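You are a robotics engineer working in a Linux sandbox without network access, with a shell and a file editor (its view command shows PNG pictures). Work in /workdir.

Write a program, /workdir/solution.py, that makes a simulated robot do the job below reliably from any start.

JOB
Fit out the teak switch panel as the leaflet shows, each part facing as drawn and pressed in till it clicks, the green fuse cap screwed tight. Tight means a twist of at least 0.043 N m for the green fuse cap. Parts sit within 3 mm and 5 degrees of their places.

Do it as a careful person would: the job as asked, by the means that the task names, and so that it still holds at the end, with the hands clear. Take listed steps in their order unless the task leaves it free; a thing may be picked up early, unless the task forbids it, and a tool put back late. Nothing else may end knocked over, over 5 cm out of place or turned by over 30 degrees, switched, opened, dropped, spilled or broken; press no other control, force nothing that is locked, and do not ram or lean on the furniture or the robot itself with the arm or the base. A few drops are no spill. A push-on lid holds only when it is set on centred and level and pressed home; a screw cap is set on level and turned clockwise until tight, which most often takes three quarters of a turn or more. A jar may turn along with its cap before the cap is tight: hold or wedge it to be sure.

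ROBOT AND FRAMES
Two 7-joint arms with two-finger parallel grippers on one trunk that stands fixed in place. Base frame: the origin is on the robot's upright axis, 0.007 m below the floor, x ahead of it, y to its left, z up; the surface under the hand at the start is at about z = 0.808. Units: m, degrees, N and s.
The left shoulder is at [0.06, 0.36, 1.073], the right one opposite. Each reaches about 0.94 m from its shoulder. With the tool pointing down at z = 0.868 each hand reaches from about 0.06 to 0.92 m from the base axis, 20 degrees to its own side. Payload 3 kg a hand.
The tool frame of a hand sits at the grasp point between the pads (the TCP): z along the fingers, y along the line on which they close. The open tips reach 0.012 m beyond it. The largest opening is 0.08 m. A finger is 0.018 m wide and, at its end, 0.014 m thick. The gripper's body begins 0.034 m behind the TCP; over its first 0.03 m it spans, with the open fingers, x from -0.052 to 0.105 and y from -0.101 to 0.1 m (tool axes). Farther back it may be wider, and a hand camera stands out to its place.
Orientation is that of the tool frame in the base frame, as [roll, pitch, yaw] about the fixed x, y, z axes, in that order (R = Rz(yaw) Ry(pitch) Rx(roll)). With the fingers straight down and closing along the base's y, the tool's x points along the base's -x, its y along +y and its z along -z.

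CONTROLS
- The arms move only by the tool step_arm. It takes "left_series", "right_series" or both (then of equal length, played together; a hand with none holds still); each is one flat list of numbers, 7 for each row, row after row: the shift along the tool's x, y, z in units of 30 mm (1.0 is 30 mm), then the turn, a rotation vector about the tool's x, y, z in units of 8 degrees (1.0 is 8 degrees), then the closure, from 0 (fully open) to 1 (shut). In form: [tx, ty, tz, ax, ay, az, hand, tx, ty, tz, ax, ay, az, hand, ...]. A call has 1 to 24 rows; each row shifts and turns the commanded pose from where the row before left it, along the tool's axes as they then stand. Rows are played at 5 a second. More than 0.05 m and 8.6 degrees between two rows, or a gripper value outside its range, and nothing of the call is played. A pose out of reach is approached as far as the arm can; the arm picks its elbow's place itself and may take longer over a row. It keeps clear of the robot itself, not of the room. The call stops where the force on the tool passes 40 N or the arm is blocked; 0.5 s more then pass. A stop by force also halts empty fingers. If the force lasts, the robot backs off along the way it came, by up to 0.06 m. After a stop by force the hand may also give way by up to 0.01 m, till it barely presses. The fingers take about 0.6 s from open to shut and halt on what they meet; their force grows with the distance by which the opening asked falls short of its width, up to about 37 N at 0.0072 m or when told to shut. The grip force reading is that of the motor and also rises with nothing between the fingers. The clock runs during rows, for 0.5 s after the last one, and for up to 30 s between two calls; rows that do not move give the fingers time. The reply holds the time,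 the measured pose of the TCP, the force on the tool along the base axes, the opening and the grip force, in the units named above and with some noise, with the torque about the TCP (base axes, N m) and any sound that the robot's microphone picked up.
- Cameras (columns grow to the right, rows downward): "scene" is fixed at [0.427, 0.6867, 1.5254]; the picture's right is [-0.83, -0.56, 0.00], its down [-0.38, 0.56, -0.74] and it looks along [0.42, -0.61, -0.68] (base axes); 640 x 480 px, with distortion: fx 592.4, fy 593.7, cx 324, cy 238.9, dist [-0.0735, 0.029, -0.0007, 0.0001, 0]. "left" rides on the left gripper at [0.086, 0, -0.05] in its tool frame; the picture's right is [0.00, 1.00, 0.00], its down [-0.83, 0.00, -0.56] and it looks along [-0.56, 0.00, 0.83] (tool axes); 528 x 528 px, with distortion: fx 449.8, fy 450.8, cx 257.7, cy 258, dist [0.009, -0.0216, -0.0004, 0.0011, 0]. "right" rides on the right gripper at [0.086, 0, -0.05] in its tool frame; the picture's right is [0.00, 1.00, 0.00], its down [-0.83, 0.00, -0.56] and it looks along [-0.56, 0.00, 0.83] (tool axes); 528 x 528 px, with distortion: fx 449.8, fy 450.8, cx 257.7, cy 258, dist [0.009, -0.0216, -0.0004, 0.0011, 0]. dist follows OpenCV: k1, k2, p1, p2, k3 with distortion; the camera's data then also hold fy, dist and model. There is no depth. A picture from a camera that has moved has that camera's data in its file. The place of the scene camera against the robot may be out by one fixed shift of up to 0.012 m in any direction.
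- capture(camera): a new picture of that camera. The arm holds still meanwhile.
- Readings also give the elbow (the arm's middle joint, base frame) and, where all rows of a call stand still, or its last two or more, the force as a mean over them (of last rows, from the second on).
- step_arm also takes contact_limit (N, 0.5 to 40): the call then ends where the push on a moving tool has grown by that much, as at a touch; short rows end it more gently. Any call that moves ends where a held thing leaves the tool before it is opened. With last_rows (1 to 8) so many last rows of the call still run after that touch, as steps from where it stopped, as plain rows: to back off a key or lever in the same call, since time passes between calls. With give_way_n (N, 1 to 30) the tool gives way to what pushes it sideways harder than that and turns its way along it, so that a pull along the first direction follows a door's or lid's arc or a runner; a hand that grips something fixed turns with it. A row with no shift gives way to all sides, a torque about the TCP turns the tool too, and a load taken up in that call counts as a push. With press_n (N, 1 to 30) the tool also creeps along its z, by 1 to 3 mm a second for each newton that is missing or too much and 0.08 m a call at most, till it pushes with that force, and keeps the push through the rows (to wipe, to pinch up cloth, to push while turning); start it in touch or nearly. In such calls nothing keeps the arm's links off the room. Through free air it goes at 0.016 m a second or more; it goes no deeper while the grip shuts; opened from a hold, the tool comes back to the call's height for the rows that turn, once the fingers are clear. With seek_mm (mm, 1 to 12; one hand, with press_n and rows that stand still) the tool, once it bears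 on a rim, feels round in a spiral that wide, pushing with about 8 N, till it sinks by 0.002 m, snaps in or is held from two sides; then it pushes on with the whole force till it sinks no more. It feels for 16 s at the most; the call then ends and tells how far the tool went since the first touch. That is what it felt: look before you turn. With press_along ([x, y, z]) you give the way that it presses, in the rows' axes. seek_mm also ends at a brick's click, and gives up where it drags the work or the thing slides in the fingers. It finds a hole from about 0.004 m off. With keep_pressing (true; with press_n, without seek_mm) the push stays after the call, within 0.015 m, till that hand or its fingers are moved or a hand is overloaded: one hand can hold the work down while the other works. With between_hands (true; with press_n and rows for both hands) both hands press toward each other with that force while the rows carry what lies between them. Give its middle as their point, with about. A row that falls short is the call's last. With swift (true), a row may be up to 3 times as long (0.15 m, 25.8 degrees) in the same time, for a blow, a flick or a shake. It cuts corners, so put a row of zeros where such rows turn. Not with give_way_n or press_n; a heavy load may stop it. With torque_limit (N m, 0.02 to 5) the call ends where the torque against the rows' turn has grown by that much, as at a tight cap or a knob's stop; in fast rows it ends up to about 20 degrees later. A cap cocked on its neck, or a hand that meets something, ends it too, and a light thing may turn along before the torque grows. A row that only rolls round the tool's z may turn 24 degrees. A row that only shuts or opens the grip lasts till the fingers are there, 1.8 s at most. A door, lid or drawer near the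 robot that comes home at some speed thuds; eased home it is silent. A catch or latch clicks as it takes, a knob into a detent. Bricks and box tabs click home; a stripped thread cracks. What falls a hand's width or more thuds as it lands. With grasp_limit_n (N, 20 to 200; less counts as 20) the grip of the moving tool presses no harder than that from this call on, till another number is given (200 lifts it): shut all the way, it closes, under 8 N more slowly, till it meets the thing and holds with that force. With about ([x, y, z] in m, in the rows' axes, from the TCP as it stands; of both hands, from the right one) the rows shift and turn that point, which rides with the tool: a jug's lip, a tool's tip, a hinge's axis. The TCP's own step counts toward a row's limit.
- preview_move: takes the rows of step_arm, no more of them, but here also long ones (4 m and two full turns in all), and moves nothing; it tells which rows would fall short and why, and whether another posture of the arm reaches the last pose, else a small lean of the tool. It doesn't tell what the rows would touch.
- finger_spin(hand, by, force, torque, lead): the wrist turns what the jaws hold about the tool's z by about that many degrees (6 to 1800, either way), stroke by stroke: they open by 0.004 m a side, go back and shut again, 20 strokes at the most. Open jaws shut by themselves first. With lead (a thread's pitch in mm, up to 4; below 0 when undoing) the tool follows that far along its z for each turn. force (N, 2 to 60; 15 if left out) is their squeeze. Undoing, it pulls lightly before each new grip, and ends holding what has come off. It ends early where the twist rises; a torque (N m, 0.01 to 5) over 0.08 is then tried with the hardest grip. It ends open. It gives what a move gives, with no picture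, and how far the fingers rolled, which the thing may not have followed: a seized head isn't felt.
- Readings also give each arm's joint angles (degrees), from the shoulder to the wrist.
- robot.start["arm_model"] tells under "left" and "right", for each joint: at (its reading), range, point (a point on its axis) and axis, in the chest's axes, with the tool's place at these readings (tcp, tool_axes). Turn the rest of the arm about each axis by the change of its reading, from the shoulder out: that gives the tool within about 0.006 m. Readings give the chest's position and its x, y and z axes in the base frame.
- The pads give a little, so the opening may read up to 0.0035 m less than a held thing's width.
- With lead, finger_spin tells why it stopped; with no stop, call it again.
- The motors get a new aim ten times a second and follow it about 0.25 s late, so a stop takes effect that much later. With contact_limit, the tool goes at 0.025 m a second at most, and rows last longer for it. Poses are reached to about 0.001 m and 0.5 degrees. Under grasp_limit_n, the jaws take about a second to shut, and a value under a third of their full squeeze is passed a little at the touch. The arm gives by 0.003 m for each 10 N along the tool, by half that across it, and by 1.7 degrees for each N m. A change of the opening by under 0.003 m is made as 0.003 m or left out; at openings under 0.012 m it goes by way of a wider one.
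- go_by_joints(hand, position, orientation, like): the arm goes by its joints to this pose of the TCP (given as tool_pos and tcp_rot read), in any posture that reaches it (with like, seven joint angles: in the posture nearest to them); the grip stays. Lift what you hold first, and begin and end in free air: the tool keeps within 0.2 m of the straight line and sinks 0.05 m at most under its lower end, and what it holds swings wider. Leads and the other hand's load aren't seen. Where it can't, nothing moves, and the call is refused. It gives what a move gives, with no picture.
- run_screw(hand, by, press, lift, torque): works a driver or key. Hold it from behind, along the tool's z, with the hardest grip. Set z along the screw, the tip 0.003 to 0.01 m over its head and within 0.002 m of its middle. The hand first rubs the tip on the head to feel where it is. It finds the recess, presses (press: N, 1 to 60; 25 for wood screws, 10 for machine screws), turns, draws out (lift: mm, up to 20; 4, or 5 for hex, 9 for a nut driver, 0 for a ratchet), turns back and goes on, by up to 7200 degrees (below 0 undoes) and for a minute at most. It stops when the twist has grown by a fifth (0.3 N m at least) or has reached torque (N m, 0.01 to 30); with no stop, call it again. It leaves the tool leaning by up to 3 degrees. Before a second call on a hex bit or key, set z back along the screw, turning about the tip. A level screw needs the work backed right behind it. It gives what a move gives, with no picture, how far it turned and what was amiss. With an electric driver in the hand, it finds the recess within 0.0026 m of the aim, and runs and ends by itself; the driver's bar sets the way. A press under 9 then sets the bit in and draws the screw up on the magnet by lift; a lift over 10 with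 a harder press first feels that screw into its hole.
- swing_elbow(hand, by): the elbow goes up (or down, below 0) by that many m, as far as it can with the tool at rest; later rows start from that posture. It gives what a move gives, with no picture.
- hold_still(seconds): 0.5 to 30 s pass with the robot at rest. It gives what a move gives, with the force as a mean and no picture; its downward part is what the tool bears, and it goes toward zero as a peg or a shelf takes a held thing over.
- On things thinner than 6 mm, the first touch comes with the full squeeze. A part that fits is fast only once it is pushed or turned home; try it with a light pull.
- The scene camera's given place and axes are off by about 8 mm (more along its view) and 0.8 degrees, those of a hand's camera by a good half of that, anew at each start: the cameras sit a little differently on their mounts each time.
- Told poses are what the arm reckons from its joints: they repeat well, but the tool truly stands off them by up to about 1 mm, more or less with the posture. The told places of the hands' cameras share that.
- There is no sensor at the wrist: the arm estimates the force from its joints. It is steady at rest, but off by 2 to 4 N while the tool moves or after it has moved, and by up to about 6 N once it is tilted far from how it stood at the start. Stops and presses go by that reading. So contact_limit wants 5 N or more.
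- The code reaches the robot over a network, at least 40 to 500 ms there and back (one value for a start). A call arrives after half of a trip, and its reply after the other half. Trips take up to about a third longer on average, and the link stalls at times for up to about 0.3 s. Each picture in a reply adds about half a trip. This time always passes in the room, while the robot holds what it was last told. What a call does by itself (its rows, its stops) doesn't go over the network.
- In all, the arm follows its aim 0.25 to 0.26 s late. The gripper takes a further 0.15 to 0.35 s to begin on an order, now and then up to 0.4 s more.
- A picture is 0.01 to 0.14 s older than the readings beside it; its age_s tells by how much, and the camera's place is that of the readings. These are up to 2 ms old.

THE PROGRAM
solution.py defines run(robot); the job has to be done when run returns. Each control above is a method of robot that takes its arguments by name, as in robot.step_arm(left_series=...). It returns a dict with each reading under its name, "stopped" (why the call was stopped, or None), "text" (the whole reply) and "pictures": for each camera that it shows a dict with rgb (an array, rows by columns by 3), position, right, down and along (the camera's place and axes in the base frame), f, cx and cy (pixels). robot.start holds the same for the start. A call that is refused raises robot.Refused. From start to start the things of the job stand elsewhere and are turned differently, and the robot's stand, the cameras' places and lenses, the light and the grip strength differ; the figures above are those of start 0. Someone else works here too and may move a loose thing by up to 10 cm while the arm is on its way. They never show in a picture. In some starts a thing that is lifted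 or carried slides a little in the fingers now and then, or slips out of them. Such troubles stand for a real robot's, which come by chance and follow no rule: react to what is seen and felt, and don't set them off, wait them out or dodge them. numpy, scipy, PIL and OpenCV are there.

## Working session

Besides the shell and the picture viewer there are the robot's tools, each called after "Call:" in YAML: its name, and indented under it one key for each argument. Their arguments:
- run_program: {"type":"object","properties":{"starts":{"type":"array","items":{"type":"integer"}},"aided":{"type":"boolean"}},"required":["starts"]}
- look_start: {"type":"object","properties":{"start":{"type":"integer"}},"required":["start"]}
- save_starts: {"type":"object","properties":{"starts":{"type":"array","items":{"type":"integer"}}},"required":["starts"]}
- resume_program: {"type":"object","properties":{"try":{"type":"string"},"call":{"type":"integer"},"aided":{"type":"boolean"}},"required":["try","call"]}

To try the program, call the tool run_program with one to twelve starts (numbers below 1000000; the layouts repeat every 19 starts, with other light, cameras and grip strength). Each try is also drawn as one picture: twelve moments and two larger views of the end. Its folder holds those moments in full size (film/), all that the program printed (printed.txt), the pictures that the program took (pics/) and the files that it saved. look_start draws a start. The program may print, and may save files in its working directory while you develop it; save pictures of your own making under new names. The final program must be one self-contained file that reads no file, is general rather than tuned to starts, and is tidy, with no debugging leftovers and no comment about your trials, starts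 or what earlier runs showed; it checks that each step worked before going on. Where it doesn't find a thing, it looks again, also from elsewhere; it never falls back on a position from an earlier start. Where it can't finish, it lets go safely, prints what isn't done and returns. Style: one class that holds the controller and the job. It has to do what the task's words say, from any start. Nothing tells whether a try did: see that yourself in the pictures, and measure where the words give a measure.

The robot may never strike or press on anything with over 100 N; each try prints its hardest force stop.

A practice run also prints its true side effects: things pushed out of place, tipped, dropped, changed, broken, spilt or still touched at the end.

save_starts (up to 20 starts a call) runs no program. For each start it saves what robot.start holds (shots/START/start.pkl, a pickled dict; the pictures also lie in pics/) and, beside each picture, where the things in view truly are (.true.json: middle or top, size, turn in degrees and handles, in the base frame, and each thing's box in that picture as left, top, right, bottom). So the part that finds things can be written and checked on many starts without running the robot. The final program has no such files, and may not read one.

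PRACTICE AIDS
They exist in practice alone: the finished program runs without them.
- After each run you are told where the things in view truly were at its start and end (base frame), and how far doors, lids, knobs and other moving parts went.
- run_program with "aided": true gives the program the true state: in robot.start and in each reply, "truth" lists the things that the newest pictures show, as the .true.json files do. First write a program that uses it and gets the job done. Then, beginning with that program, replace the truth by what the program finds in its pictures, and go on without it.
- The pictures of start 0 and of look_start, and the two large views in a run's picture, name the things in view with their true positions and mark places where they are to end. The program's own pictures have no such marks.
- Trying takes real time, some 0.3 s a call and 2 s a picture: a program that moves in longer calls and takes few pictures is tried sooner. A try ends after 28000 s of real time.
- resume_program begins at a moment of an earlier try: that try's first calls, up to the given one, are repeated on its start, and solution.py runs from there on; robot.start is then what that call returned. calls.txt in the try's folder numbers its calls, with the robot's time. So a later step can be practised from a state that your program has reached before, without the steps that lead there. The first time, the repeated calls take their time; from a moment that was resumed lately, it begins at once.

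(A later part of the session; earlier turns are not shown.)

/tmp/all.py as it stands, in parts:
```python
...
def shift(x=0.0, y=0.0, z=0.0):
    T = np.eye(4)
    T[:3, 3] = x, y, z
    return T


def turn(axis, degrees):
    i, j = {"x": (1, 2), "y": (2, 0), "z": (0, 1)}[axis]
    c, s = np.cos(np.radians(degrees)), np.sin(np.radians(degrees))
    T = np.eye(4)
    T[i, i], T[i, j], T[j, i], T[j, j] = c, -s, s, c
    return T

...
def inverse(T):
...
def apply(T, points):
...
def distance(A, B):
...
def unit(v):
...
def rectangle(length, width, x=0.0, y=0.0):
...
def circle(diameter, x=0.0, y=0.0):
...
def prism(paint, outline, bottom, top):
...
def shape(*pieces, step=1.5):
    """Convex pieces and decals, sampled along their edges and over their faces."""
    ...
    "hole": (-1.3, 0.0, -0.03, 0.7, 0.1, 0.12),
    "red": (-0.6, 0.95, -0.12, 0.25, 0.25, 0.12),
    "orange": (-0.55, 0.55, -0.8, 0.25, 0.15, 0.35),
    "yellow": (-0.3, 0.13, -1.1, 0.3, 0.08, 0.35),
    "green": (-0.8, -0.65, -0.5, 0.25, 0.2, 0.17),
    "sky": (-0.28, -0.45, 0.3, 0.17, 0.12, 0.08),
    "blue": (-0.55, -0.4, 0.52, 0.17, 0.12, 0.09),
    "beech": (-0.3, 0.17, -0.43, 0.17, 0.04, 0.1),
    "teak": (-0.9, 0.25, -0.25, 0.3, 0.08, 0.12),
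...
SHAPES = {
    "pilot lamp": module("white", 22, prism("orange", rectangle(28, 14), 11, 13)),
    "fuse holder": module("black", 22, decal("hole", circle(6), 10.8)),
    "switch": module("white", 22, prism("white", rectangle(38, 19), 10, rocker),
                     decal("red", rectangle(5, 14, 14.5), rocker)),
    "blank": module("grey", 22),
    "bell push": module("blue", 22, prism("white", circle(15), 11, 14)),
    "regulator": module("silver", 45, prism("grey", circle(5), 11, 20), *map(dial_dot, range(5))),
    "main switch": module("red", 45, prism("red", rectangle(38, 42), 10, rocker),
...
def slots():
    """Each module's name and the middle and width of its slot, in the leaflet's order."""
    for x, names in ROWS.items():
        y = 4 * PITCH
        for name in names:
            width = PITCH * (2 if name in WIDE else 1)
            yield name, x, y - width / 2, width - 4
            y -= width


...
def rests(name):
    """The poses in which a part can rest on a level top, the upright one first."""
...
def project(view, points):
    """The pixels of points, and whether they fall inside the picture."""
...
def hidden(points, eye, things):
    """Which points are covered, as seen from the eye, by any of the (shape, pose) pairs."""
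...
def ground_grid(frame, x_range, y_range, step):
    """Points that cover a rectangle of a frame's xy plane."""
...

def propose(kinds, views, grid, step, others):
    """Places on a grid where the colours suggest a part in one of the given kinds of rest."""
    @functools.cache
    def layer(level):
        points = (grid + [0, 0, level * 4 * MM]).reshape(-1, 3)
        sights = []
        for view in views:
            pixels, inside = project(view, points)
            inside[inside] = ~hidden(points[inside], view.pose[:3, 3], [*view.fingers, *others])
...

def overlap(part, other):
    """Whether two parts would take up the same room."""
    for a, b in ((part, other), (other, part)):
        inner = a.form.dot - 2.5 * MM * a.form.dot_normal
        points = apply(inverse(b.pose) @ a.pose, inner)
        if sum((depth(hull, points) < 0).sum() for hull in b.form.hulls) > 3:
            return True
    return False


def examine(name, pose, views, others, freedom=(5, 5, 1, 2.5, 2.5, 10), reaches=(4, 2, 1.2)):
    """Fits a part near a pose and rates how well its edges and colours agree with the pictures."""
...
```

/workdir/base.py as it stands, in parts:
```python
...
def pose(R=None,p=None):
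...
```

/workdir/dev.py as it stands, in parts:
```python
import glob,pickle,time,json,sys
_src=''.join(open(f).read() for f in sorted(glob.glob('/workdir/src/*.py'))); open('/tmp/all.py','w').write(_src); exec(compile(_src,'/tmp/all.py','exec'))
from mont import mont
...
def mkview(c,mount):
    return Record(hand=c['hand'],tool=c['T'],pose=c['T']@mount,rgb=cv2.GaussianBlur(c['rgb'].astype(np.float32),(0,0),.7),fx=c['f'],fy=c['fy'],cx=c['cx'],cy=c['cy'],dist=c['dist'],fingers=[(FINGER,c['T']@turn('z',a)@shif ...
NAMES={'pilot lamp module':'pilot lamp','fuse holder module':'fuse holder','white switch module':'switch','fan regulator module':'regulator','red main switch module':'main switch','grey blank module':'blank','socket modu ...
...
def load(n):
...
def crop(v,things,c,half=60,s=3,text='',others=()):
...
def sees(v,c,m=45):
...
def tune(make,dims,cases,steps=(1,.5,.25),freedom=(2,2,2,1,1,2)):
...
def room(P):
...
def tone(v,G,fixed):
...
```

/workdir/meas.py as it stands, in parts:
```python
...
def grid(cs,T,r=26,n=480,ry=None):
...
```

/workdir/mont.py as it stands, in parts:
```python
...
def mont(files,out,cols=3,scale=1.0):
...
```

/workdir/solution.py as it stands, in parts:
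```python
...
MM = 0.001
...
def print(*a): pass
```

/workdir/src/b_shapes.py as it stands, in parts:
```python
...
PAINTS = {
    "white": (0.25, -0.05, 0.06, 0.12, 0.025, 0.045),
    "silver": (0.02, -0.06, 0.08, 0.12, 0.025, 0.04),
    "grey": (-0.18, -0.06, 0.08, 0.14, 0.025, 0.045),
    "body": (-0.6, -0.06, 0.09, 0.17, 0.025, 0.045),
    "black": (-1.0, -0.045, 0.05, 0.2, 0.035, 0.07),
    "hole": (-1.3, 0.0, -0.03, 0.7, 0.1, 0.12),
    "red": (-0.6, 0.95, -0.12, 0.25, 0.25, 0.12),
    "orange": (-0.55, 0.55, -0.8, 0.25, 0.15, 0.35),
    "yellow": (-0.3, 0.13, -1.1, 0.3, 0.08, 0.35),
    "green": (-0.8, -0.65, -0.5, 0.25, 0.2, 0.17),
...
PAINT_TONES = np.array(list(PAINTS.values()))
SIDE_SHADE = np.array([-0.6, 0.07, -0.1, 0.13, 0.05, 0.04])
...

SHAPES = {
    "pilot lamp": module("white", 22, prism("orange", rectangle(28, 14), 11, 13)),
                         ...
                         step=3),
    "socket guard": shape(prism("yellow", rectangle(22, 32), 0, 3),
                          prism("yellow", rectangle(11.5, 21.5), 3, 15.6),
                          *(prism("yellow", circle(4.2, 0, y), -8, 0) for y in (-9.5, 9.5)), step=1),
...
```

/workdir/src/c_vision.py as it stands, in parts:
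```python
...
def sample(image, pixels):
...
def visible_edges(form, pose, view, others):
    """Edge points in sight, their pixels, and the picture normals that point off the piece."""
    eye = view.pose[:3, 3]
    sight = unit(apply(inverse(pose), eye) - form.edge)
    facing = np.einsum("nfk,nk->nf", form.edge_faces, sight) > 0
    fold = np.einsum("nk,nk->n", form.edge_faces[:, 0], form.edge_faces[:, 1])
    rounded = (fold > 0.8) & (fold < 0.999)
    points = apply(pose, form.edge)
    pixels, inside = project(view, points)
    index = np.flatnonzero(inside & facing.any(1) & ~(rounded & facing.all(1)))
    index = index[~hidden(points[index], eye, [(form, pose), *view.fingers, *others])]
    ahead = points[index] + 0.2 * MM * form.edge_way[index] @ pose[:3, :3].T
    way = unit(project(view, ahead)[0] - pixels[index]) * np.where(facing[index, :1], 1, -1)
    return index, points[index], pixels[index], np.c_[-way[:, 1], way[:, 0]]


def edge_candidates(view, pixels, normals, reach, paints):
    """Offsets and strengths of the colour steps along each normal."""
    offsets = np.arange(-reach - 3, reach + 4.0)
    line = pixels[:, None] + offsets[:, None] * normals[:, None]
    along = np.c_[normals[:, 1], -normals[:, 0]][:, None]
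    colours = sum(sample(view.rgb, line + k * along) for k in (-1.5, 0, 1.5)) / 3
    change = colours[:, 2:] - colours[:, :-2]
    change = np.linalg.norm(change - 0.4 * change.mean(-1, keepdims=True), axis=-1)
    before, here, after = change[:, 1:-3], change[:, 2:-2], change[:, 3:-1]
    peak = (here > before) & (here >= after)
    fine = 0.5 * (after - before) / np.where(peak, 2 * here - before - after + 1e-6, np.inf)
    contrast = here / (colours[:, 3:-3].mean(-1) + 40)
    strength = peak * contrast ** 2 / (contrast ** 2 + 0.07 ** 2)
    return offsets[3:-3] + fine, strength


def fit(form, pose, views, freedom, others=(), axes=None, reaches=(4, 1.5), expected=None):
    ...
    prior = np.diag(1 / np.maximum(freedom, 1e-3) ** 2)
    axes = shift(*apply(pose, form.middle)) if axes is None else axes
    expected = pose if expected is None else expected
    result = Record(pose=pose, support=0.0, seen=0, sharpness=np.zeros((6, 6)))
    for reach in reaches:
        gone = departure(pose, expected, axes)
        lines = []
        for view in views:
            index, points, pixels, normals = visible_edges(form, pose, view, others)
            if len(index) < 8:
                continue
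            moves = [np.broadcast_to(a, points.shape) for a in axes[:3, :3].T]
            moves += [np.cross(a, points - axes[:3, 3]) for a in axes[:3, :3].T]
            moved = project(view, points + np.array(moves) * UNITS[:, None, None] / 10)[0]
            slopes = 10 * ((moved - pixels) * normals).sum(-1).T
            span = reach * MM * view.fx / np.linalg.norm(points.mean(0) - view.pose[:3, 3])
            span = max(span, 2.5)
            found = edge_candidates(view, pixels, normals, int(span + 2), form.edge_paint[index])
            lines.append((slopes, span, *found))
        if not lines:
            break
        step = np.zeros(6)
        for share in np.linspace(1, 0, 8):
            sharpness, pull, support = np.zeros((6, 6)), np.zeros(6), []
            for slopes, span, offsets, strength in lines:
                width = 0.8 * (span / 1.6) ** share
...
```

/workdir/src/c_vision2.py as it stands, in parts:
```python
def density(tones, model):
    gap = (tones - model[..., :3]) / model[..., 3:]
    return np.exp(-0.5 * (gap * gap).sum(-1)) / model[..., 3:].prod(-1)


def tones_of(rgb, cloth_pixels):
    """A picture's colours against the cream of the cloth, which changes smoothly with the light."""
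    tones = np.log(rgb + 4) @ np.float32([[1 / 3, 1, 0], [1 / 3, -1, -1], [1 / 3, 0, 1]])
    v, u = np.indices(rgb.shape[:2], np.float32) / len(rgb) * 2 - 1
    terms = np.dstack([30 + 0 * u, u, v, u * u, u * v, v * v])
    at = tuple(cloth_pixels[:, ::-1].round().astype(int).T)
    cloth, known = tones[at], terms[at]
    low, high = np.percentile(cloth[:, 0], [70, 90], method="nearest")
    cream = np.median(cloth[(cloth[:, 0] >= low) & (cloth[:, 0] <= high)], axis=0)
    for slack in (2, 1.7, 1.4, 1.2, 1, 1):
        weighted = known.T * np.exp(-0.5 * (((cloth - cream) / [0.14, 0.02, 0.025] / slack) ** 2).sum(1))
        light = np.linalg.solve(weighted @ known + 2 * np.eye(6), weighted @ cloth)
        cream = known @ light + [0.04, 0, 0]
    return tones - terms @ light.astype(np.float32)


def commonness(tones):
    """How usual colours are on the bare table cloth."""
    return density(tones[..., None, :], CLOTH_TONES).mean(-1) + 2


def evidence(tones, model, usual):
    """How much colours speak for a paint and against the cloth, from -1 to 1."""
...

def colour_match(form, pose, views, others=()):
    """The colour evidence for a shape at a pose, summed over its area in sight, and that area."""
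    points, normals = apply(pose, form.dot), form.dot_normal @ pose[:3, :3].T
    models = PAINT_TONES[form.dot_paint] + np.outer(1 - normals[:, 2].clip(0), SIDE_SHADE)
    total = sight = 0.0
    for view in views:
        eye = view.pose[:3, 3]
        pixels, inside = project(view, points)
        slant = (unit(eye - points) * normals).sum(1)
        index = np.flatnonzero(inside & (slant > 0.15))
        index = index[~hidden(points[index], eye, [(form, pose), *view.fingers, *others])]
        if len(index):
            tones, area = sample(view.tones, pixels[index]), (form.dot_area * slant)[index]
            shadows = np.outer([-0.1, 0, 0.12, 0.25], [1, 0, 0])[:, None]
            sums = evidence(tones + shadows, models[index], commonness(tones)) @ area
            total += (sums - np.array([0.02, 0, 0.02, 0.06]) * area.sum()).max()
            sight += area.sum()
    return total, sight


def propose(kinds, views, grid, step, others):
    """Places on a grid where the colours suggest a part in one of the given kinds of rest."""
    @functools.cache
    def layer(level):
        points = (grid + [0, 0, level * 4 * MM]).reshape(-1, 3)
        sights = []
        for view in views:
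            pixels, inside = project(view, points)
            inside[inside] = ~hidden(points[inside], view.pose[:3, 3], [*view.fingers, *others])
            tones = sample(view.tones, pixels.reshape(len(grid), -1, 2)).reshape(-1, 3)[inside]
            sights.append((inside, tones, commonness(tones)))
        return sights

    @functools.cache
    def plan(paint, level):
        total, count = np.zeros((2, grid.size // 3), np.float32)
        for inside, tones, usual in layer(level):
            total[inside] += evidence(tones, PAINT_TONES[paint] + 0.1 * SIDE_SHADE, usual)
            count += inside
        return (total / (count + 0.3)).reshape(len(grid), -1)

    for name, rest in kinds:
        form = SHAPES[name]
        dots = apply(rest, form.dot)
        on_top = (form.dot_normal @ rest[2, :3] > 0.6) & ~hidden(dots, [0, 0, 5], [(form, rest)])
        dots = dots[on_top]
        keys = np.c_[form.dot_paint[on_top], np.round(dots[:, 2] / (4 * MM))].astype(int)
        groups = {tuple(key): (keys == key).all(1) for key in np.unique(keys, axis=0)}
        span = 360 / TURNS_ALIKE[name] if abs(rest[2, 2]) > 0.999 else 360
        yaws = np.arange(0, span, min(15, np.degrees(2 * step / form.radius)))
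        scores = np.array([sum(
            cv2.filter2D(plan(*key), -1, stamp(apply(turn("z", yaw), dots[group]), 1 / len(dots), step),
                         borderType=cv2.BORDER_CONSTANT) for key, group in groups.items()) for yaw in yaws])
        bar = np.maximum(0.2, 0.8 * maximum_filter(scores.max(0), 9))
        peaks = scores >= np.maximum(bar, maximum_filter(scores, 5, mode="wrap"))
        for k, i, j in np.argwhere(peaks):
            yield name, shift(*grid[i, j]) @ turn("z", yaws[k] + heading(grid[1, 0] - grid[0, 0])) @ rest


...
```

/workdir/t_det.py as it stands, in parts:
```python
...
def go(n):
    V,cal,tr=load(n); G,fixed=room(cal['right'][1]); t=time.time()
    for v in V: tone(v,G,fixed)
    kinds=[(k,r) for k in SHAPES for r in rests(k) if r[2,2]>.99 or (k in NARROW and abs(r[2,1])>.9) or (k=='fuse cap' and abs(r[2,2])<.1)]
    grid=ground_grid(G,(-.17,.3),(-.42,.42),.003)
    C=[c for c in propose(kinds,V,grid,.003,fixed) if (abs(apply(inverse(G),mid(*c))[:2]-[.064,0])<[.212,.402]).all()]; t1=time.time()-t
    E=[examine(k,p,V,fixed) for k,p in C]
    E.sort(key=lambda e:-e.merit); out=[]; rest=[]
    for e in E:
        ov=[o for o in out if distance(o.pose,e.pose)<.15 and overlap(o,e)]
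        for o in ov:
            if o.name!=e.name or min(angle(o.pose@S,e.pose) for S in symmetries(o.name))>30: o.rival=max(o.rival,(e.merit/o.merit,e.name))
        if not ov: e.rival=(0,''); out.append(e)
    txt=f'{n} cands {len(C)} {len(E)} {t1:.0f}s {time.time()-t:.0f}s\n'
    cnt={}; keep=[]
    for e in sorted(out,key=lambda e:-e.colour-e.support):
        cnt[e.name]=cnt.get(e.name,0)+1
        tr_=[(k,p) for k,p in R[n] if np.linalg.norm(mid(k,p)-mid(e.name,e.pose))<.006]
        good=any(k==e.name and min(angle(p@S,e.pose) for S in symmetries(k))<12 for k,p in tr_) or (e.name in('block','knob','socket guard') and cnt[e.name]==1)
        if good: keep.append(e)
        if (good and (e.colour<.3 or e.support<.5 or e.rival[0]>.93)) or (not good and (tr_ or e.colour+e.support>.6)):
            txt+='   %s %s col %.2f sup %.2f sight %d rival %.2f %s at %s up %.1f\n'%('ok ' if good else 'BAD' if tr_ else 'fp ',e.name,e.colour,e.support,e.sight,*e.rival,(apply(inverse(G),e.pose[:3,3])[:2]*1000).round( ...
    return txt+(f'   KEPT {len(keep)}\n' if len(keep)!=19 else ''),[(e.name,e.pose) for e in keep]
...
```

View /workdir/v/a.png

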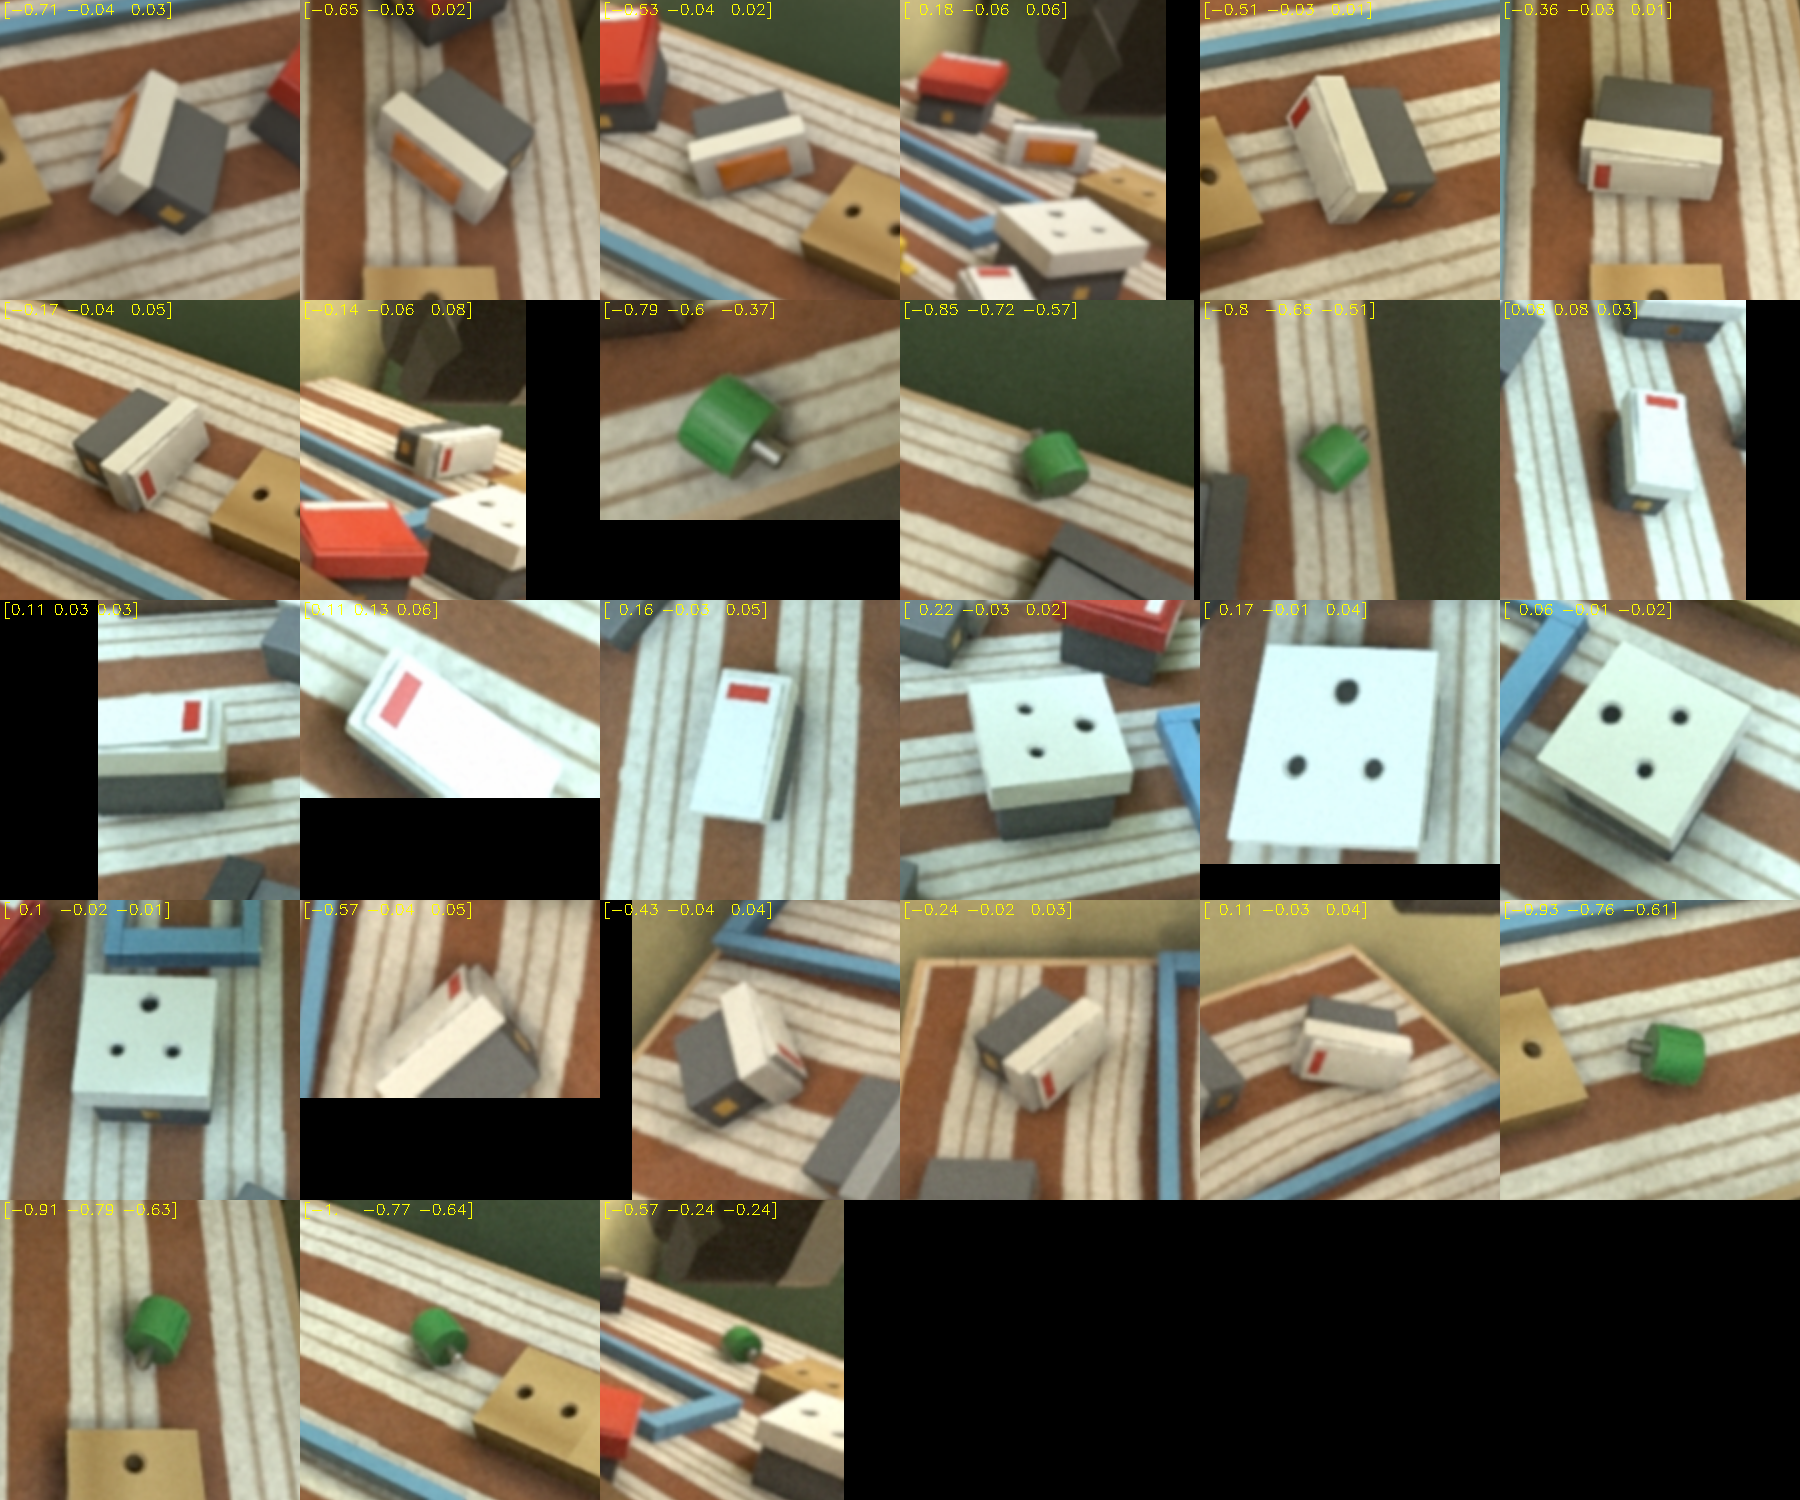

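```bash
cd /workdir && python - <<'E'
s=open('src/c_vision2.py').read()
a=s.index('def density'); b=s.index('def tones_of'); s=s[:a]+s[b:]
a=s.index('def commonness'); b=s.index('def colour_match')
s=s[:a]+'''def evidence(tones, model):
    """How well colours agree with a paint, from -1 to 1."""
    gap = (tones - model[..., :3]) / model[..., 3:]
    return 2 / (1 + ((gap * gap).sum(-1) / 7) ** 2) - 1


def shaded(paints, normals):
    """The colours of paints on faces that point along the normals."""
    return PAINT_TONES[paints] + np.outer(1 - normals[:, 2].clip(0), SIDE_SHADE)


'''+s[b:]
s=s.replace("    return tones - terms @ light.astype(np.float32)\n","""    tones -= terms @ light.astype(np.float32)
    tones[(rgb.max(-1) > 248) & (rgb.min(-1) > 200), 1:] = PAINTS["white"][1:3]
    return tones
""")
s=s.replace("PAINT_TONES[form.dot_paint] + np.outer(1 - normals[:, 2].clip(0), SIDE_SHADE)","shaded(form.dot_paint, normals)")
s=s.replace(", commonness(tones))",")",1).replace("(inside, tones, commonness(tones))","(inside, tones)").replace("inside, tones, usual in","inside, tones in").replace("SIDE_SHADE, usual)","SIDE_SHADE)").replace("np.maximum(0.2, 0.8 *","np.maximum(0.35, 0.8 *")
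open('src/c_vision2.py','w').write(s)
s=open('src/b_shapes.py').read()
a=s.index('CLOTH_TONES'); b=s.index('SHAPES = {'); s=s[:a]+"\n"+s[b:]
a=s.index('    "white": ('); b=s.index('    "hole": (')
s=s[:a]+'''    "white": (0.23, -0.04, 0.045, 0.11, 0.025, 0.04),
    "silver": (0.0, -0.05, 0.07, 0.11, 0.025, 0.04),
    "grey": (-0.18, -0.05, 0.065, 0.13, 0.025, 0.045),
    "body": (-0.62, -0.05, 0.07, 0.16, 0.025, 0.05),
    "black": (-1.03, -0.04, 0.04, 0.19, 0.035, 0.07),
'''+s[b:]
s=s.replace('"yellow": (-0.3, 0.13, -1.1, 0.3, 0.08, 0.35)','"yellow": (-0.3, 0.13, -1.1, 0.25, 0.05, 0.25)')
open('src/b_shapes.py','w').write(s)
s=open('src/c_vision.py').read()
s=s.replace("""    return index, points[index], pixels[index], np.c_[-way[:, 1], way[:, 0]]
""","""    faces = form.edge_faces[index, 1 - facing[index, 0]] @ pose[:3, :3].T
    return shaded(form.edge_paint[index], faces), points[index], pixels[index], way @ [[0, 1], [-1, 0]]
""").replace("index, points, pixels, normals = visible_edges","paints, points, pixels, normals = visible_edges").replace("if len(index) < 8","if len(points) < 8").replace("int(span + 2), form.edge_paint[index])","int(span + 2), paints)")
s=s.replace("""    return offsets[3:-3] + fine, strength
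""","""    if view.tones is not None:
        inner = evidence(sample(view.tones, line[:, :-6]), paints[:, None] * [1, 1, 1, 1.7, 1.7, 1.7])
        strength *= 0.62 + 0.38 * inner
    return offsets[3:-3] + fine, strength
""").replace("Edge points in sight, their pixels,","Edge points in sight: their colours, places and pixels,")
open('src/c_vision.py','w').write(s)
s=open('dev.py').read()
s=s.replace("Record(hand=c['hand'],","Record(tones=None,hand=c['hand'],")
open('dev.py','w').write(s)
s=open('t_det.py').read()
s=s.replace("e.colour<.3 or e.support<.5 or e.rival[0]>.93","e.colour<.55 or e.support<.45 or e.rival[0]>.97").replace("e.colour+e.support>.6","e.colour+2*e.support>1.1")
s=s.replace("    E=[examine","""    C+=[(k,shift(*apply(p,[0,0,.008]))@turn('z',a)@shift(*-apply(p,[0,0,.008]))@p) for k,p in C if k=='fuse cap' and p[2,2]<.5 for a in range(45,360,45)]
    E=[examine""")
open('t_det.py','w').write(s)
E
OMP_NUM_THREADS=1 python t_det.py
```

```text
0 cands 89 89 5s 11s
   ok  socket col 0.79 sup 0.73 sight 23790 rival 0.98 socket at [  79. -189.] up 1.0
   ok  block col 0.48 sup 0.64 sight 23336 rival 0.92 block at [   3. -335.] up 1.0
   ok  fuse cap col 0.54 sup 0.56 sight 2267 rival 0.78 fuse cap at [ 231. -317.] up -0.0
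1 cands 85 85 5s 10s
   ok  block col 0.50 sup 0.55 sight 23710 rival 0.91 block at [   3. -335.] up 1.0
   ok  fuse cap col 0.52 sup 0.45 sight 2953 rival 0.97 fuse cap at [ -41. -170.] up -0.0
   KEPT 18
2 cands 92 92 5s 12s
   ok  block col 0.48 sup 0.57 sight 23896 rival 0.91 block at [   4. -335.] up 1.0
   ok  main switch col 0.55 sup 0.50 sight 16904 rival 0.00  at [ 194. -347.] up 1.0
   KEPT 17
3 cands 64 64 5s 10s
   ok  block col 0.55 sup 0.56 sight 24265 rival 0.89 block at [   3. -335.] up 1.0
   KEPT 17
4 cands 68 68 5s 10s
   ok  fuse holder col 0.52 sup 0.65 sight 11414 rival 0.14 knob at [ 114. -334.] up 0.1
   ok  block col 0.40 sup 0.65 sight 22935 rival 0.89 block at [   3. -335.] up 1.0
   KEPT 18
5 cands 116 116 5s 13s
   ok  block col 0.37 sup 0.58 sight 23091 rival 0.86 block at [   2. -335.] up 1.0
6 cands 92 92 5s 11s
   ok  block col 0.47 sup 0.61 sight 23390 rival 0.89 block at [   2. -335.] up 1.0
   ok  switch col 0.50 sup 0.47 sight 5614 rival 0.74 switch at [-122. -132.] up 0.1
   ok  main switch col 0.47 sup 0.47 sight 22496 rival 0.00  at [ -31. -170.] up 1.0
7 cands 106 106 5s 12s
   BAD pilot lamp col 0.78 sup 0.60 sight 9454 rival 0.88 switch at [187. 341.] up 0.1
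   fp  fuse cap col 0.62 sup 0.56 sight 1486 rival 0.99 fuse cap at [ -97. -273.] up 0.0
   ok  block col 0.50 sup 0.68 sight 22803 rival 0.91 block at [   3. -335.] up 1.0
   KEPT 16
8 cands 106 106 5s 12s
   ok  block col 0.41 sup 0.68 sight 26407 rival 0.89 block at [   3. -335.] up 1.0
9 cands 106 106 5s 12s
   BAD fuse cap col 0.61 sup 0.52 sight 1742 rival 0.79 fuse cap at [ -68. -387.] up -0.0
   ok  socket guard col 0.49 sup 0.50 sight 4877 rival 0.00  at [ 111. -334.] up 1.0
   ok  block col 0.44 sup 0.52 sight 25939 rival 0.89 block at [   5. -335.] up 1.0
   ok  main switch col 0.53 sup 0.43 sight 24212 rival 0.00  at [   2. -171.] up 1.0
   KEPT 18
10 cands 111 111 5s 12s
   ok  block col 0.42 sup 0.62 sight 22337 rival 0.87 block at [   4. -335.] up 1.0
11 cands 106 106 5s 12s
   ok  pilot lamp col 0.80 sup 0.61 sight 15981 rival 0.98 switch at [  92. -186.] up 0.1
   ok  block col 0.38 sup 0.59 sight 23394 rival 0.87 block at [   3. -335.] up 1.0
   KEPT 18
12 cands 94 94 5s 12s
   ok  socket col 0.74 sup 0.75 sight 14859 rival 0.97 socket at [ 180. -340.] up 1.0
   ok  block col 0.47 sup 0.68 sight 23103 rival 0.91 block at [   3. -335.] up 1.0
   ok  fuse cap col 0.49 sup 0.59 sight 2774 rival 0.77 fuse cap at [ 134. -243.] up -0.0
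13 cands 94 94 5s 12s
   ok  block col 0.43 sup 0.60 sight 23471 rival 0.90 block at [   2. -335.] up 1.0
14 cands 100 100 6s 12s
   fp  fuse cap col 0.63 sup 0.61 sight 2190 rival 0.95 fuse cap at [  92. -145.] up 0.0
   ok  block col 0.38 sup 0.63 sight 23189 rival 0.88 block at [   2. -335.] up 1.0
   KEPT 17
15 cands 70 70 5s 10s
   ok  block col 0.43 sup 0.63 sight 23702 rival 0.88 block at [   3. -335.] up 1.0
   KEPT 18
16 cands 85 85 5s 11s
   ok  block col 0.53 sup 0.60 sight 24522 rival 0.90 block at [   3. -335.] up 1.0
   ok  main switch col 0.55 sup 0.47 sight 25965 rival 0.00  at [  32. -170.] up 1.0
   KEPT 18
17 cands 74 74 5s 9s
   ok  fuse cap col 0.54 sup 0.58 sight 1579 rival 0.95 fuse cap at [ -35. -368.] up -0.0
   ok  block col 0.48 sup 0.63 sight 22398 rival 0.91 block at [   3. -335.] up 1.0
   ok  main switch col 0.43 sup 0.51 sight 27765 rival 0.00  at [  42. -172.] up 1.0
   KEPT 18
18 cands 105 105 6s 13s
   fp  fuse cap col 0.50 sup 0.62 sight 2615 rival 0.99 fuse cap at [ 170. -333.] up -0.0
   ok  block col 0.36 sup 0.60 sight 23613 rival 0.90 block at [   2. -335.] up 1.0
   KEPT 18
```

```bash
cd /workdir && cat > t_col.py <<'E'
from dev import *
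R=pickle.load(open('refined.pkl','rb')); F=pickle.load(open('found.pkl','rb')); D={}; names=list(PAINTS); cg=[]
for n in range(19):
    V,cal,tr=load(n); G,fixed=room(cal['right'][1])
    A=[x for x in R[n] if x[0]!='knob']+[x for x in F[n] if x[0] in('knob','block','socket guard')]
    miss=[(k,p) for k,p in A if not any(a==k and distance(p,b)<.01 for a,b in F[n])]
    things=[(SHAPES[a],b) for a,b in A]
    for v in V: tone(v,G,fixed)
    for k,p in miss:
        e=examine(k,p,V,fixed); print(n,len(A),k,'%.2f %.2f'%(e.colour,e.support),(apply(inverse(G),p[:3,3])*1000).round())
    for v in V[1:]:
        for (form,pose),(nm,_) in zip(things,A):
            p=apply(pose,form.dot); nr=form.dot_normal@pose[:3,:3].T
            px,ins=project(v,p); ins&=(unit(v.pose[:3,3]-p)*nr).sum(1)>.4
            i=np.flatnonzero(ins); i=i[~hidden(p[i],v.pose[:3,3],things+fixed+v.fingers)]
            if len(i)==0: continue
            c=sample(v.tones,px[i])
            for k in set(form.dot_paint[i]):
                for up in (0,1):
                    m=(form.dot_paint[i]==k)&((nr[i,2]>.8) if up else nr[i,2]<.25)
                    D.setdefault((names[k],nm if names[k] in('grey','red','black','hole') else ''),[[],[]])[up].append(c[m])
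for k,cs in sorted(D.items()):
    o=''
    for c in cs[::-1]:
        f=np.vstack(c)
        if len(f)>10: o+='%s %s   '%(np.median(f,0).round(2),((np.percentile(f,90,axis=0)-np.percentile(f,10,axis=0))/2.56).round(2))
    print('%-7s %-12s'%k,o)
E
python t_col.py
```

```text
1 19 fuse holder 0.29 0.49 [ -92. -380.   11.]
2 19 pilot lamp 0.62 0.53 [ 118. -344.   11.]
2 19 bell push 0.71 0.60 [-54. 190.  11.]
3 18 fuse cap 0.51 0.51 [  88. -255.    9.]
4 19 fuse cap 0.64 0.59 [ 131. -269.    9.]
7 19 switch 0.82 0.63 [187. 341.  11.]
7 19 main switch 0.45 0.56 [ 143. -337.   22.]
7 19 fuse cap 0.55 0.58 [ -81. -272.    9.]
9 19 fuse cap 0.49 0.29 [ -69. -387.    9.]
14 18 fuse cap 0.57 0.60 [  86. -161.    9.]
15 19 fuse cap 0.53 0.56 [ 103. -343.    9.]
18 19 fuse cap 0.47 0.63 [ 171. -317.    8.]
beech                [-0.34  0.17 -0.36] [0.13 0.03 0.07]   [-1.5   0.3  -0.55] [0.34 0.07 0.16]   
black   fuse holder  [-1.07 -0.03  0.01] [0.19 0.02 0.07]   [-1.58  0.06 -0.06] [0.27 0.08 0.1 ]   
black   knob         [-1.07 -0.04  0.06] [0.18 0.03 0.05]   [-1.73  0.04 -0.04] [0.24 0.07 0.07]   
blue                 [-0.58 -0.41  0.52] [0.15 0.11 0.07]   [-1.11 -0.24  0.4 ] [0.22 0.13 0.13]   
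body                 [-0.64 -0.06  0.09] [0.11 0.01 0.02]   [-1.38  0.03 -0.04] [0.28 0.09 0.1 ]   
green                [-0.86 -0.7  -0.57] [0.15 0.13 0.13]   [-1.38 -0.43 -0.47] [0.35 0.25 0.18]   
grey    blank        [-0.24 -0.06  0.08] [0.12 0.01 0.02]   [-0.79 -0.01  0.04] [0.17 0.03 0.04]   
grey    fuse cap     [-0.72 -0.04 -0.06] [0.33 0.12 0.13]   [-0.97  0.02 -0.1 ] [0.39 0.14 0.1 ]   
grey    regulator    [-0.47 -0.01 -0.06] [0.33 0.02 0.06]   [-0.8  -0.03 -0.01] [0.12 0.02 0.03]   
hole    block        [-1.35  0.23 -0.51] [0.59 0.07 0.2 ]   
hole    regulator    [-0.41 -0.05  0.05] [0.27 0.01 0.03]   
orange               [-0.63  0.48 -0.6 ] [0.18 0.13 0.46]   [-0.99  0.53 -0.54] [0.37 0.16 0.4 ]   
red     main switch  [-0.78  1.05 -0.19] [0.12 0.11 0.08]   [-1.34  1.01 -0.17] [0.33 0.21 0.09]   
red     switch       [-0.42  0.64 -0.03] [0.27 0.32 0.08]   [-0.99  0.59 -0.11] [0.31 0.28 0.08]   
silver               [ 0.   -0.06  0.07] [0.1  0.01 0.01]   [-0.6  -0.01  0.  ] [0.26 0.02 0.04]   
sky                  [-0.32 -0.45  0.29] [0.1  0.04 0.02]   [-1.1  -0.3   0.24] [0.17 0.06 0.06]   
white                [ 0.2  -0.04  0.04] [0.1  0.02 0.02]   [-0.43  0.01 -0.03] [0.28 0.04 0.06]   
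yellow               [-0.5   0.15 -1.13] [0.23 0.03 0.31]   [-1.02  0.21 -1.35] [0.29 0.05 0.46]   
```

```bash
cd /workdir && python - <<'E'
s=open('src/b_shapes.py').read()
s=s.replace("10.8)","11)")
s=s.replace('"white": (0.23,','"white": (0.21,').replace('"grey": (-0.18,','"grey": (-0.22,').replace('"black": (-1.03, -0.04, 0.04,','"black": (-1.05, -0.035, 0.035,').replace('"red": (-0.6, 0.95, -0.12, 0.25, 0.25, 0.12)','"red": (-0.7, 0.95, -0.12, 0.22, 0.2, 0.1)').replace('(-0.3, 0.13, -1.1, 0.25, 0.05, 0.25)','(-0.45, 0.14, -1.15, 0.25, 0.04, 0.3)').replace('(-0.8, -0.65, -0.5, 0.25, 0.2, 0.17)','(-0.83, -0.63, -0.48, 0.2, 0.17, 0.16)').replace('(-0.28, -0.45, 0.3, 0.17, 0.12, 0.08)','(-0.35, -0.43, 0.3, 0.15, 0.08, 0.06)').replace('(-0.3, 0.17, -0.43, 0.17, 0.04, 0.1)','(-0.42, 0.18, -0.38, 0.22, 0.04, 0.09)')
s=s.replace('''    "hole": (''','''    "steel": (-0.5, -0.03, -0.02, 0.3, 0.04, 0.06),
    "hole": (''').replace('prism("grey", circle(5)','prism("steel", circle(5)')
open('src/b_shapes.py','w').write(s)
E
python - <<'E'
from dev import *
import dev
src=open('/tmp/all.py').read()
a=src.index('def propose'); b=src.index('def overlap')
exec(src[a:b].replace('yield name,','yield scores[k,i,j],name,').replace('0.35, 0.8','0.0, 0.8'),dev.__dict__)
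R=pickle.load(open('refined.pkl','rb'))
for n,k in ((1,'fuse holder'),(2,'pilot lamp'),(2,'bell push'),(7,'main switch')):
    V,cal,tr=load(n); G,fixed=room(cal['right'][1])
    for v in V: tone(v,G,fixed)
    p=dict(R[n])[k]; f=SHAPES[k]
    g=ground_grid(shift(*p[:2,3],G[2,3]),(-.05,.05),(-.05,.05),.003)
    print(n,k,sorted([(round(float(s),2),round(distance(p,q)*1000)) for s,_,q in dev.propose([(k,r) for r in rests(k)],V,g,.003,fixed)])[::-1][:3])
    m=(f.dot_normal@p[2,:3]>.8)
    for i,v in enumerate(V):
        P=apply(p,f.dot[m]); px,ins=project(v,P); ins&=~hidden(P,v.pose[:3,3],fixed+v.fingers)
        if ins.sum()>10: t=sample(v.tones,px[ins]); print('   ',i,ins.sum(),np.median(t,0).round(2),evidence(t,PAINT_TONES[f.dot_paint[m]][ins]+.1*SIDE_SHADE).mean().round(2))
E
```

```text
1 fuse holder [(0.28, 25), (0.28, 2), (0.24, 21)]
    6 95 [-0.35 -0.09  0.16] -0.4
    7 56 [-0.52 -0.07  0.11] 0.65
    9 94 [-0.53 -0.08  0.1 ] 0.59
    10 96 [-0.63 -0.07  0.09] 0.92
    14 96 [-0.73 -0.05  0.07] -0.03
2 pilot lamp [(0.34, 2)]
    2 103 [-0.11 -0.06  0.05] 0.37
    6 103 [-0.9  -0.02 -0.07] -0.11
    7 103 [-0.71 -0.04  0.03] 0.97
    8 103 [-0.65 -0.03  0.02] 0.89
    9 103 [-0.53 -0.04  0.02] 0.74
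    10 103 [-0.7  -0.03  0.01] 0.78
    11 79 [ 0.18 -0.05  0.06] -0.04
    14 50 [ 0.14 -0.06  0.06] 0.35
2 bell push [(0.34, 0)]
    0 100 [-0.46 -0.07  0.11] 0.61
    1 89 [-0.57 -0.14  0.23] 0.38
    3 30 [-0.6  -0.29  0.41] 0.74
    4 100 [-0.69 -0.13  0.21] 0.34
    12 89 [-0.61 -0.28  0.41] 0.57
    16 100 [-0.38 -0.07  0.11] 0.11
    17 100 [-0.55 -0.06  0.1 ] 0.87
    19 67 [-0.51 -0.07  0.11] 0.77
    20 100 [-0.55 -0.06  0.1 ] 0.88
7 main switch [(0.31, 2)]
    2 19 [-0.98  1.08 -0.17] 0.25
    6 184 [-0.84  1.05 -0.17] 0.69
    7 184 [-0.92  1.03 -0.22] 0.43
    8 184 [-0.97  1.01 -0.3 ] 0.11
    9 184 [-0.88  0.99 -0.2 ] 0.44
    10 184 [-0.83  1.01 -0.22] 0.38
    11 141 [-0.8   0.76 -0.17] 0.54
    14 111 [0.07 0.05 0.04] 0.61
```

```bash
cd /workdir && python - <<'E'
s=open('src/c_vision2.py').read()
a=s.index("    @functools.cache\n    def layer"); b=s.index("    for name, rest in kinds")
s=s[:a]+'''    @functools.cache
    def layer(level):
        points = grid + [0, 0, level * 4 * MM]
        sights = []
        for view in views:
            eye = view.pose[:3, 3]
            steepness = unit(eye - points)[..., 2] - 0.45
            pixels, inside = project(view, points)
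            inside &= steepness > 0
            inside[inside] = ~hidden(points[inside], eye, [*view.fingers, *others])
            sights.append((inside, sample(view.tones, pixels)[inside], steepness[inside]))
        return sights

    @functools.cache
    def plan(paint, level):
        total, count = np.zeros((2, *grid.shape[:2]), np.float32)
        for inside, tones, weight in layer(level):
            total[inside] += weight * evidence(tones, PAINT_TONES[paint] + 0.1 * SIDE_SHADE, 1.25)
            count[inside] += weight
        return total / (count + 0.05)

'''+s[b:]
s=s.replace("def evidence(tones, model):","def evidence(tones, model, slack=1.0):").replace("/ model[..., 3:]\n","/ (slack * model[..., 3:])\n").replace("np.maximum(0.35,","np.maximum(0.3,")
open('src/c_vision2.py','w').write(s)
s=open('src/c_vision.py').read()
s=s.replace("paints[:, None] * [1, 1, 1, 1.7, 1.7, 1.7])","paints[:, None], 1.7)")
open('src/c_vision.py','w').write(s)
E
sed -i 's/e.colour<.55/e.colour<.45/' t_det.py; OMP_NUM_THREADS=1 python t_det.py | grep -v cands; 
```

```text
   ok  fuse holder col 0.29 sup 0.49 sight 6657 rival 0.00  at [ -92. -380.] up 0.1
   ok  block col 0.43 sup 0.59 sight 23091 rival 0.90 block at [   2. -335.] up 1.0
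   ok  main switch col 0.43 sup 0.46 sight 22486 rival 0.00  at [ -31. -170.] up 1.0
   ok  main switch col 0.40 sup 0.55 sight 18901 rival 0.00  at [ 143. -337.] up 1.0
   BAD fuse cap col 0.60 sup 0.52 sight 1739 rival 0.76 fuse cap at [ -68. -387.] up -0.0
   ok  main switch col 0.51 sup 0.43 sight 24226 rival 0.00  at [   2. -171.] up 1.0
   KEPT 18
   ok  pilot lamp col 0.80 sup 0.61 sight 15981 rival 0.98 switch at [  92. -186.] up 0.1
   ok  block col 0.42 sup 0.59 sight 23394 rival 0.92 block at [   3. -335.] up 1.0
   ok  socket guard col 0.31 sup 0.26 sight 5893 rival 0.00  at [ 124. -254.] up 1.0
   ok  fuse cap col 0.61 sup 0.60 sight 2316 rival 0.97 fuse cap at [  86. -160.] up -0.0
   ok  block col 0.43 sup 0.63 sight 23189 rival 0.92 block at [   2. -335.] up 1.0
   ok  socket guard col 0.31 sup 0.27 sight 5681 rival 0.00  at [ 103. -255.] up 1.0
   ok  main switch col 0.39 sup 0.50 sight 27772 rival 0.00  at [  42. -172.] up 1.0
   ok  block col 0.40 sup 0.61 sight 23615 rival 0.93 block at [   2. -335.] up 1.0
```

```bash
cd /workdir && python - <<'E'
from dev import *
F=pickle.load(open('found.pkl','rb')); cg=[]; I=[]
for n in (12,9,4,8,18,13):
    V,cal,tr=load(n); G,fixed=room(cal['right'][1])
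    cg.append([dict(F[n])['socket guard'],V[6:11],[],G])
mk=lambda a,b,t,c,d,h:shape(prism("yellow",rectangle(a,b),0,t),prism("yellow",rectangle(c,d),t,h),*(prism("yellow",circle(4.2,0,y),-8,0) for y in (-9.5,9.5)),step=1)
d=tune(mk,[22,32,3,11.5,21.5,15.6],cg,freedom=(2,2,2,3,3,2))
print([(inverse(c[3])@c[0])[2]*[57,57,0,1000] for c in cg])
I=[crop(v,[(mk(*d),c[0])],c[0][:3,3],40,4) for c in cg[:1] for v in c[1] if sees(v,c[0][:3,3],0)][:4]
for n,k in ((11,'socket guard'),(16,'socket guard'),(9,'fuse cap')):
    V,cal,tr=load(n); p=dict(F[n])[k]
    I+=[crop(v,[(SHAPES[k],p)] if n==9 else [],p[:3,3],40,4) for v in V[6:11] if sees(v,p[:3,3],0)][:4]
mont(I,'v/a.png',5)
E
```

```text
[22.  32.   1.  10.5 20.5 13.6] 0.672
[22.  32.   1.  11.  21.  14.1] 0.697
[22.   32.    0.75 11.25 21.   13.85] 0.705
[array([0.425, 0.009, 0.   , 9.133]), array([1.518, 0.078, 0.   , 9.78 ]), array([-0.742, -0.886,  0.   ,  9.184]), array([ 0.488, -0.959,  0.   ,  9.307]), array([-0.104, -0.36 ,  0.   ,  8.973]), array([ 0.166, -0.536,  0.   ,  8.996])]/tmp/all.py:146: RuntimeWarning: divide by zero encountered in scalar divide
  for t in spread(0, 1, step * MM / np.linalg.norm(b - a)):
Traceback (most recent call last):
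  File "<stdin>", line 11, in <module>
KeyError: 'fuse cap'
```

```bash
cd /workdir && sed -i 's/rectangle(22, 32), 0, 3)/rectangle(22, 32), 0, 2)/; s/rectangle(11.5, 21.5), 3, 15.6)/rectangle(11.2, 21.2), 2, 15.2)/' src/b_shapes.py && python - <<'E'
from dev import *
F=pickle.load(open('found.pkl','rb')); R=pickle.load(open('refined.pkl','rb')); I=[]
for n,k in ((12,'socket guard'),(11,'socket guard'),(16,'socket guard'),(9,'fuse cap')):
    V,cal,tr=load(n); G,fixed=room(cal['right'][1]); p=dict(F[n]+R[n])[k]
    for v in V: tone(v,G,fixed)
    g=ground_grid(shift(*p[:2,3],G[2,3]),(-.05,.05),(-.05,.05),.002)
    e=max((examine(k,q,V,fixed) for _,q in propose([(k,r) for r in rests(k)],V,g,.002,fixed)),key=lambda e:e.merit)
    print(n,e.support,e.colour,e.pose[2,:3],e.pose[2,3]-G[2,3])
    I+=[crop(v,[(SHAPES[k],e.pose)],p[:3,3],40,4) for v in V[6:11] if sees(v,p[:3,3],0)][:4]
mont(I,'v/a.png',5)
E
```

```text
12 0.5998969321360413 0.7224174936507891 [-0.019 -0.004  1.   ] 0.008471714852948842
11 0.5308286301534348 0.6682482711363187 [-0.911  0.014 -0.412] 0.01154154312112865
16 0.5407236837445056 0.5668170475631411 [-0.622  0.004  0.783] 0.0074944713198777935
9 0.5148426085040427 0.5999233675579697 [-0.637  0.77  -0.018] 0.009276301269394827
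```

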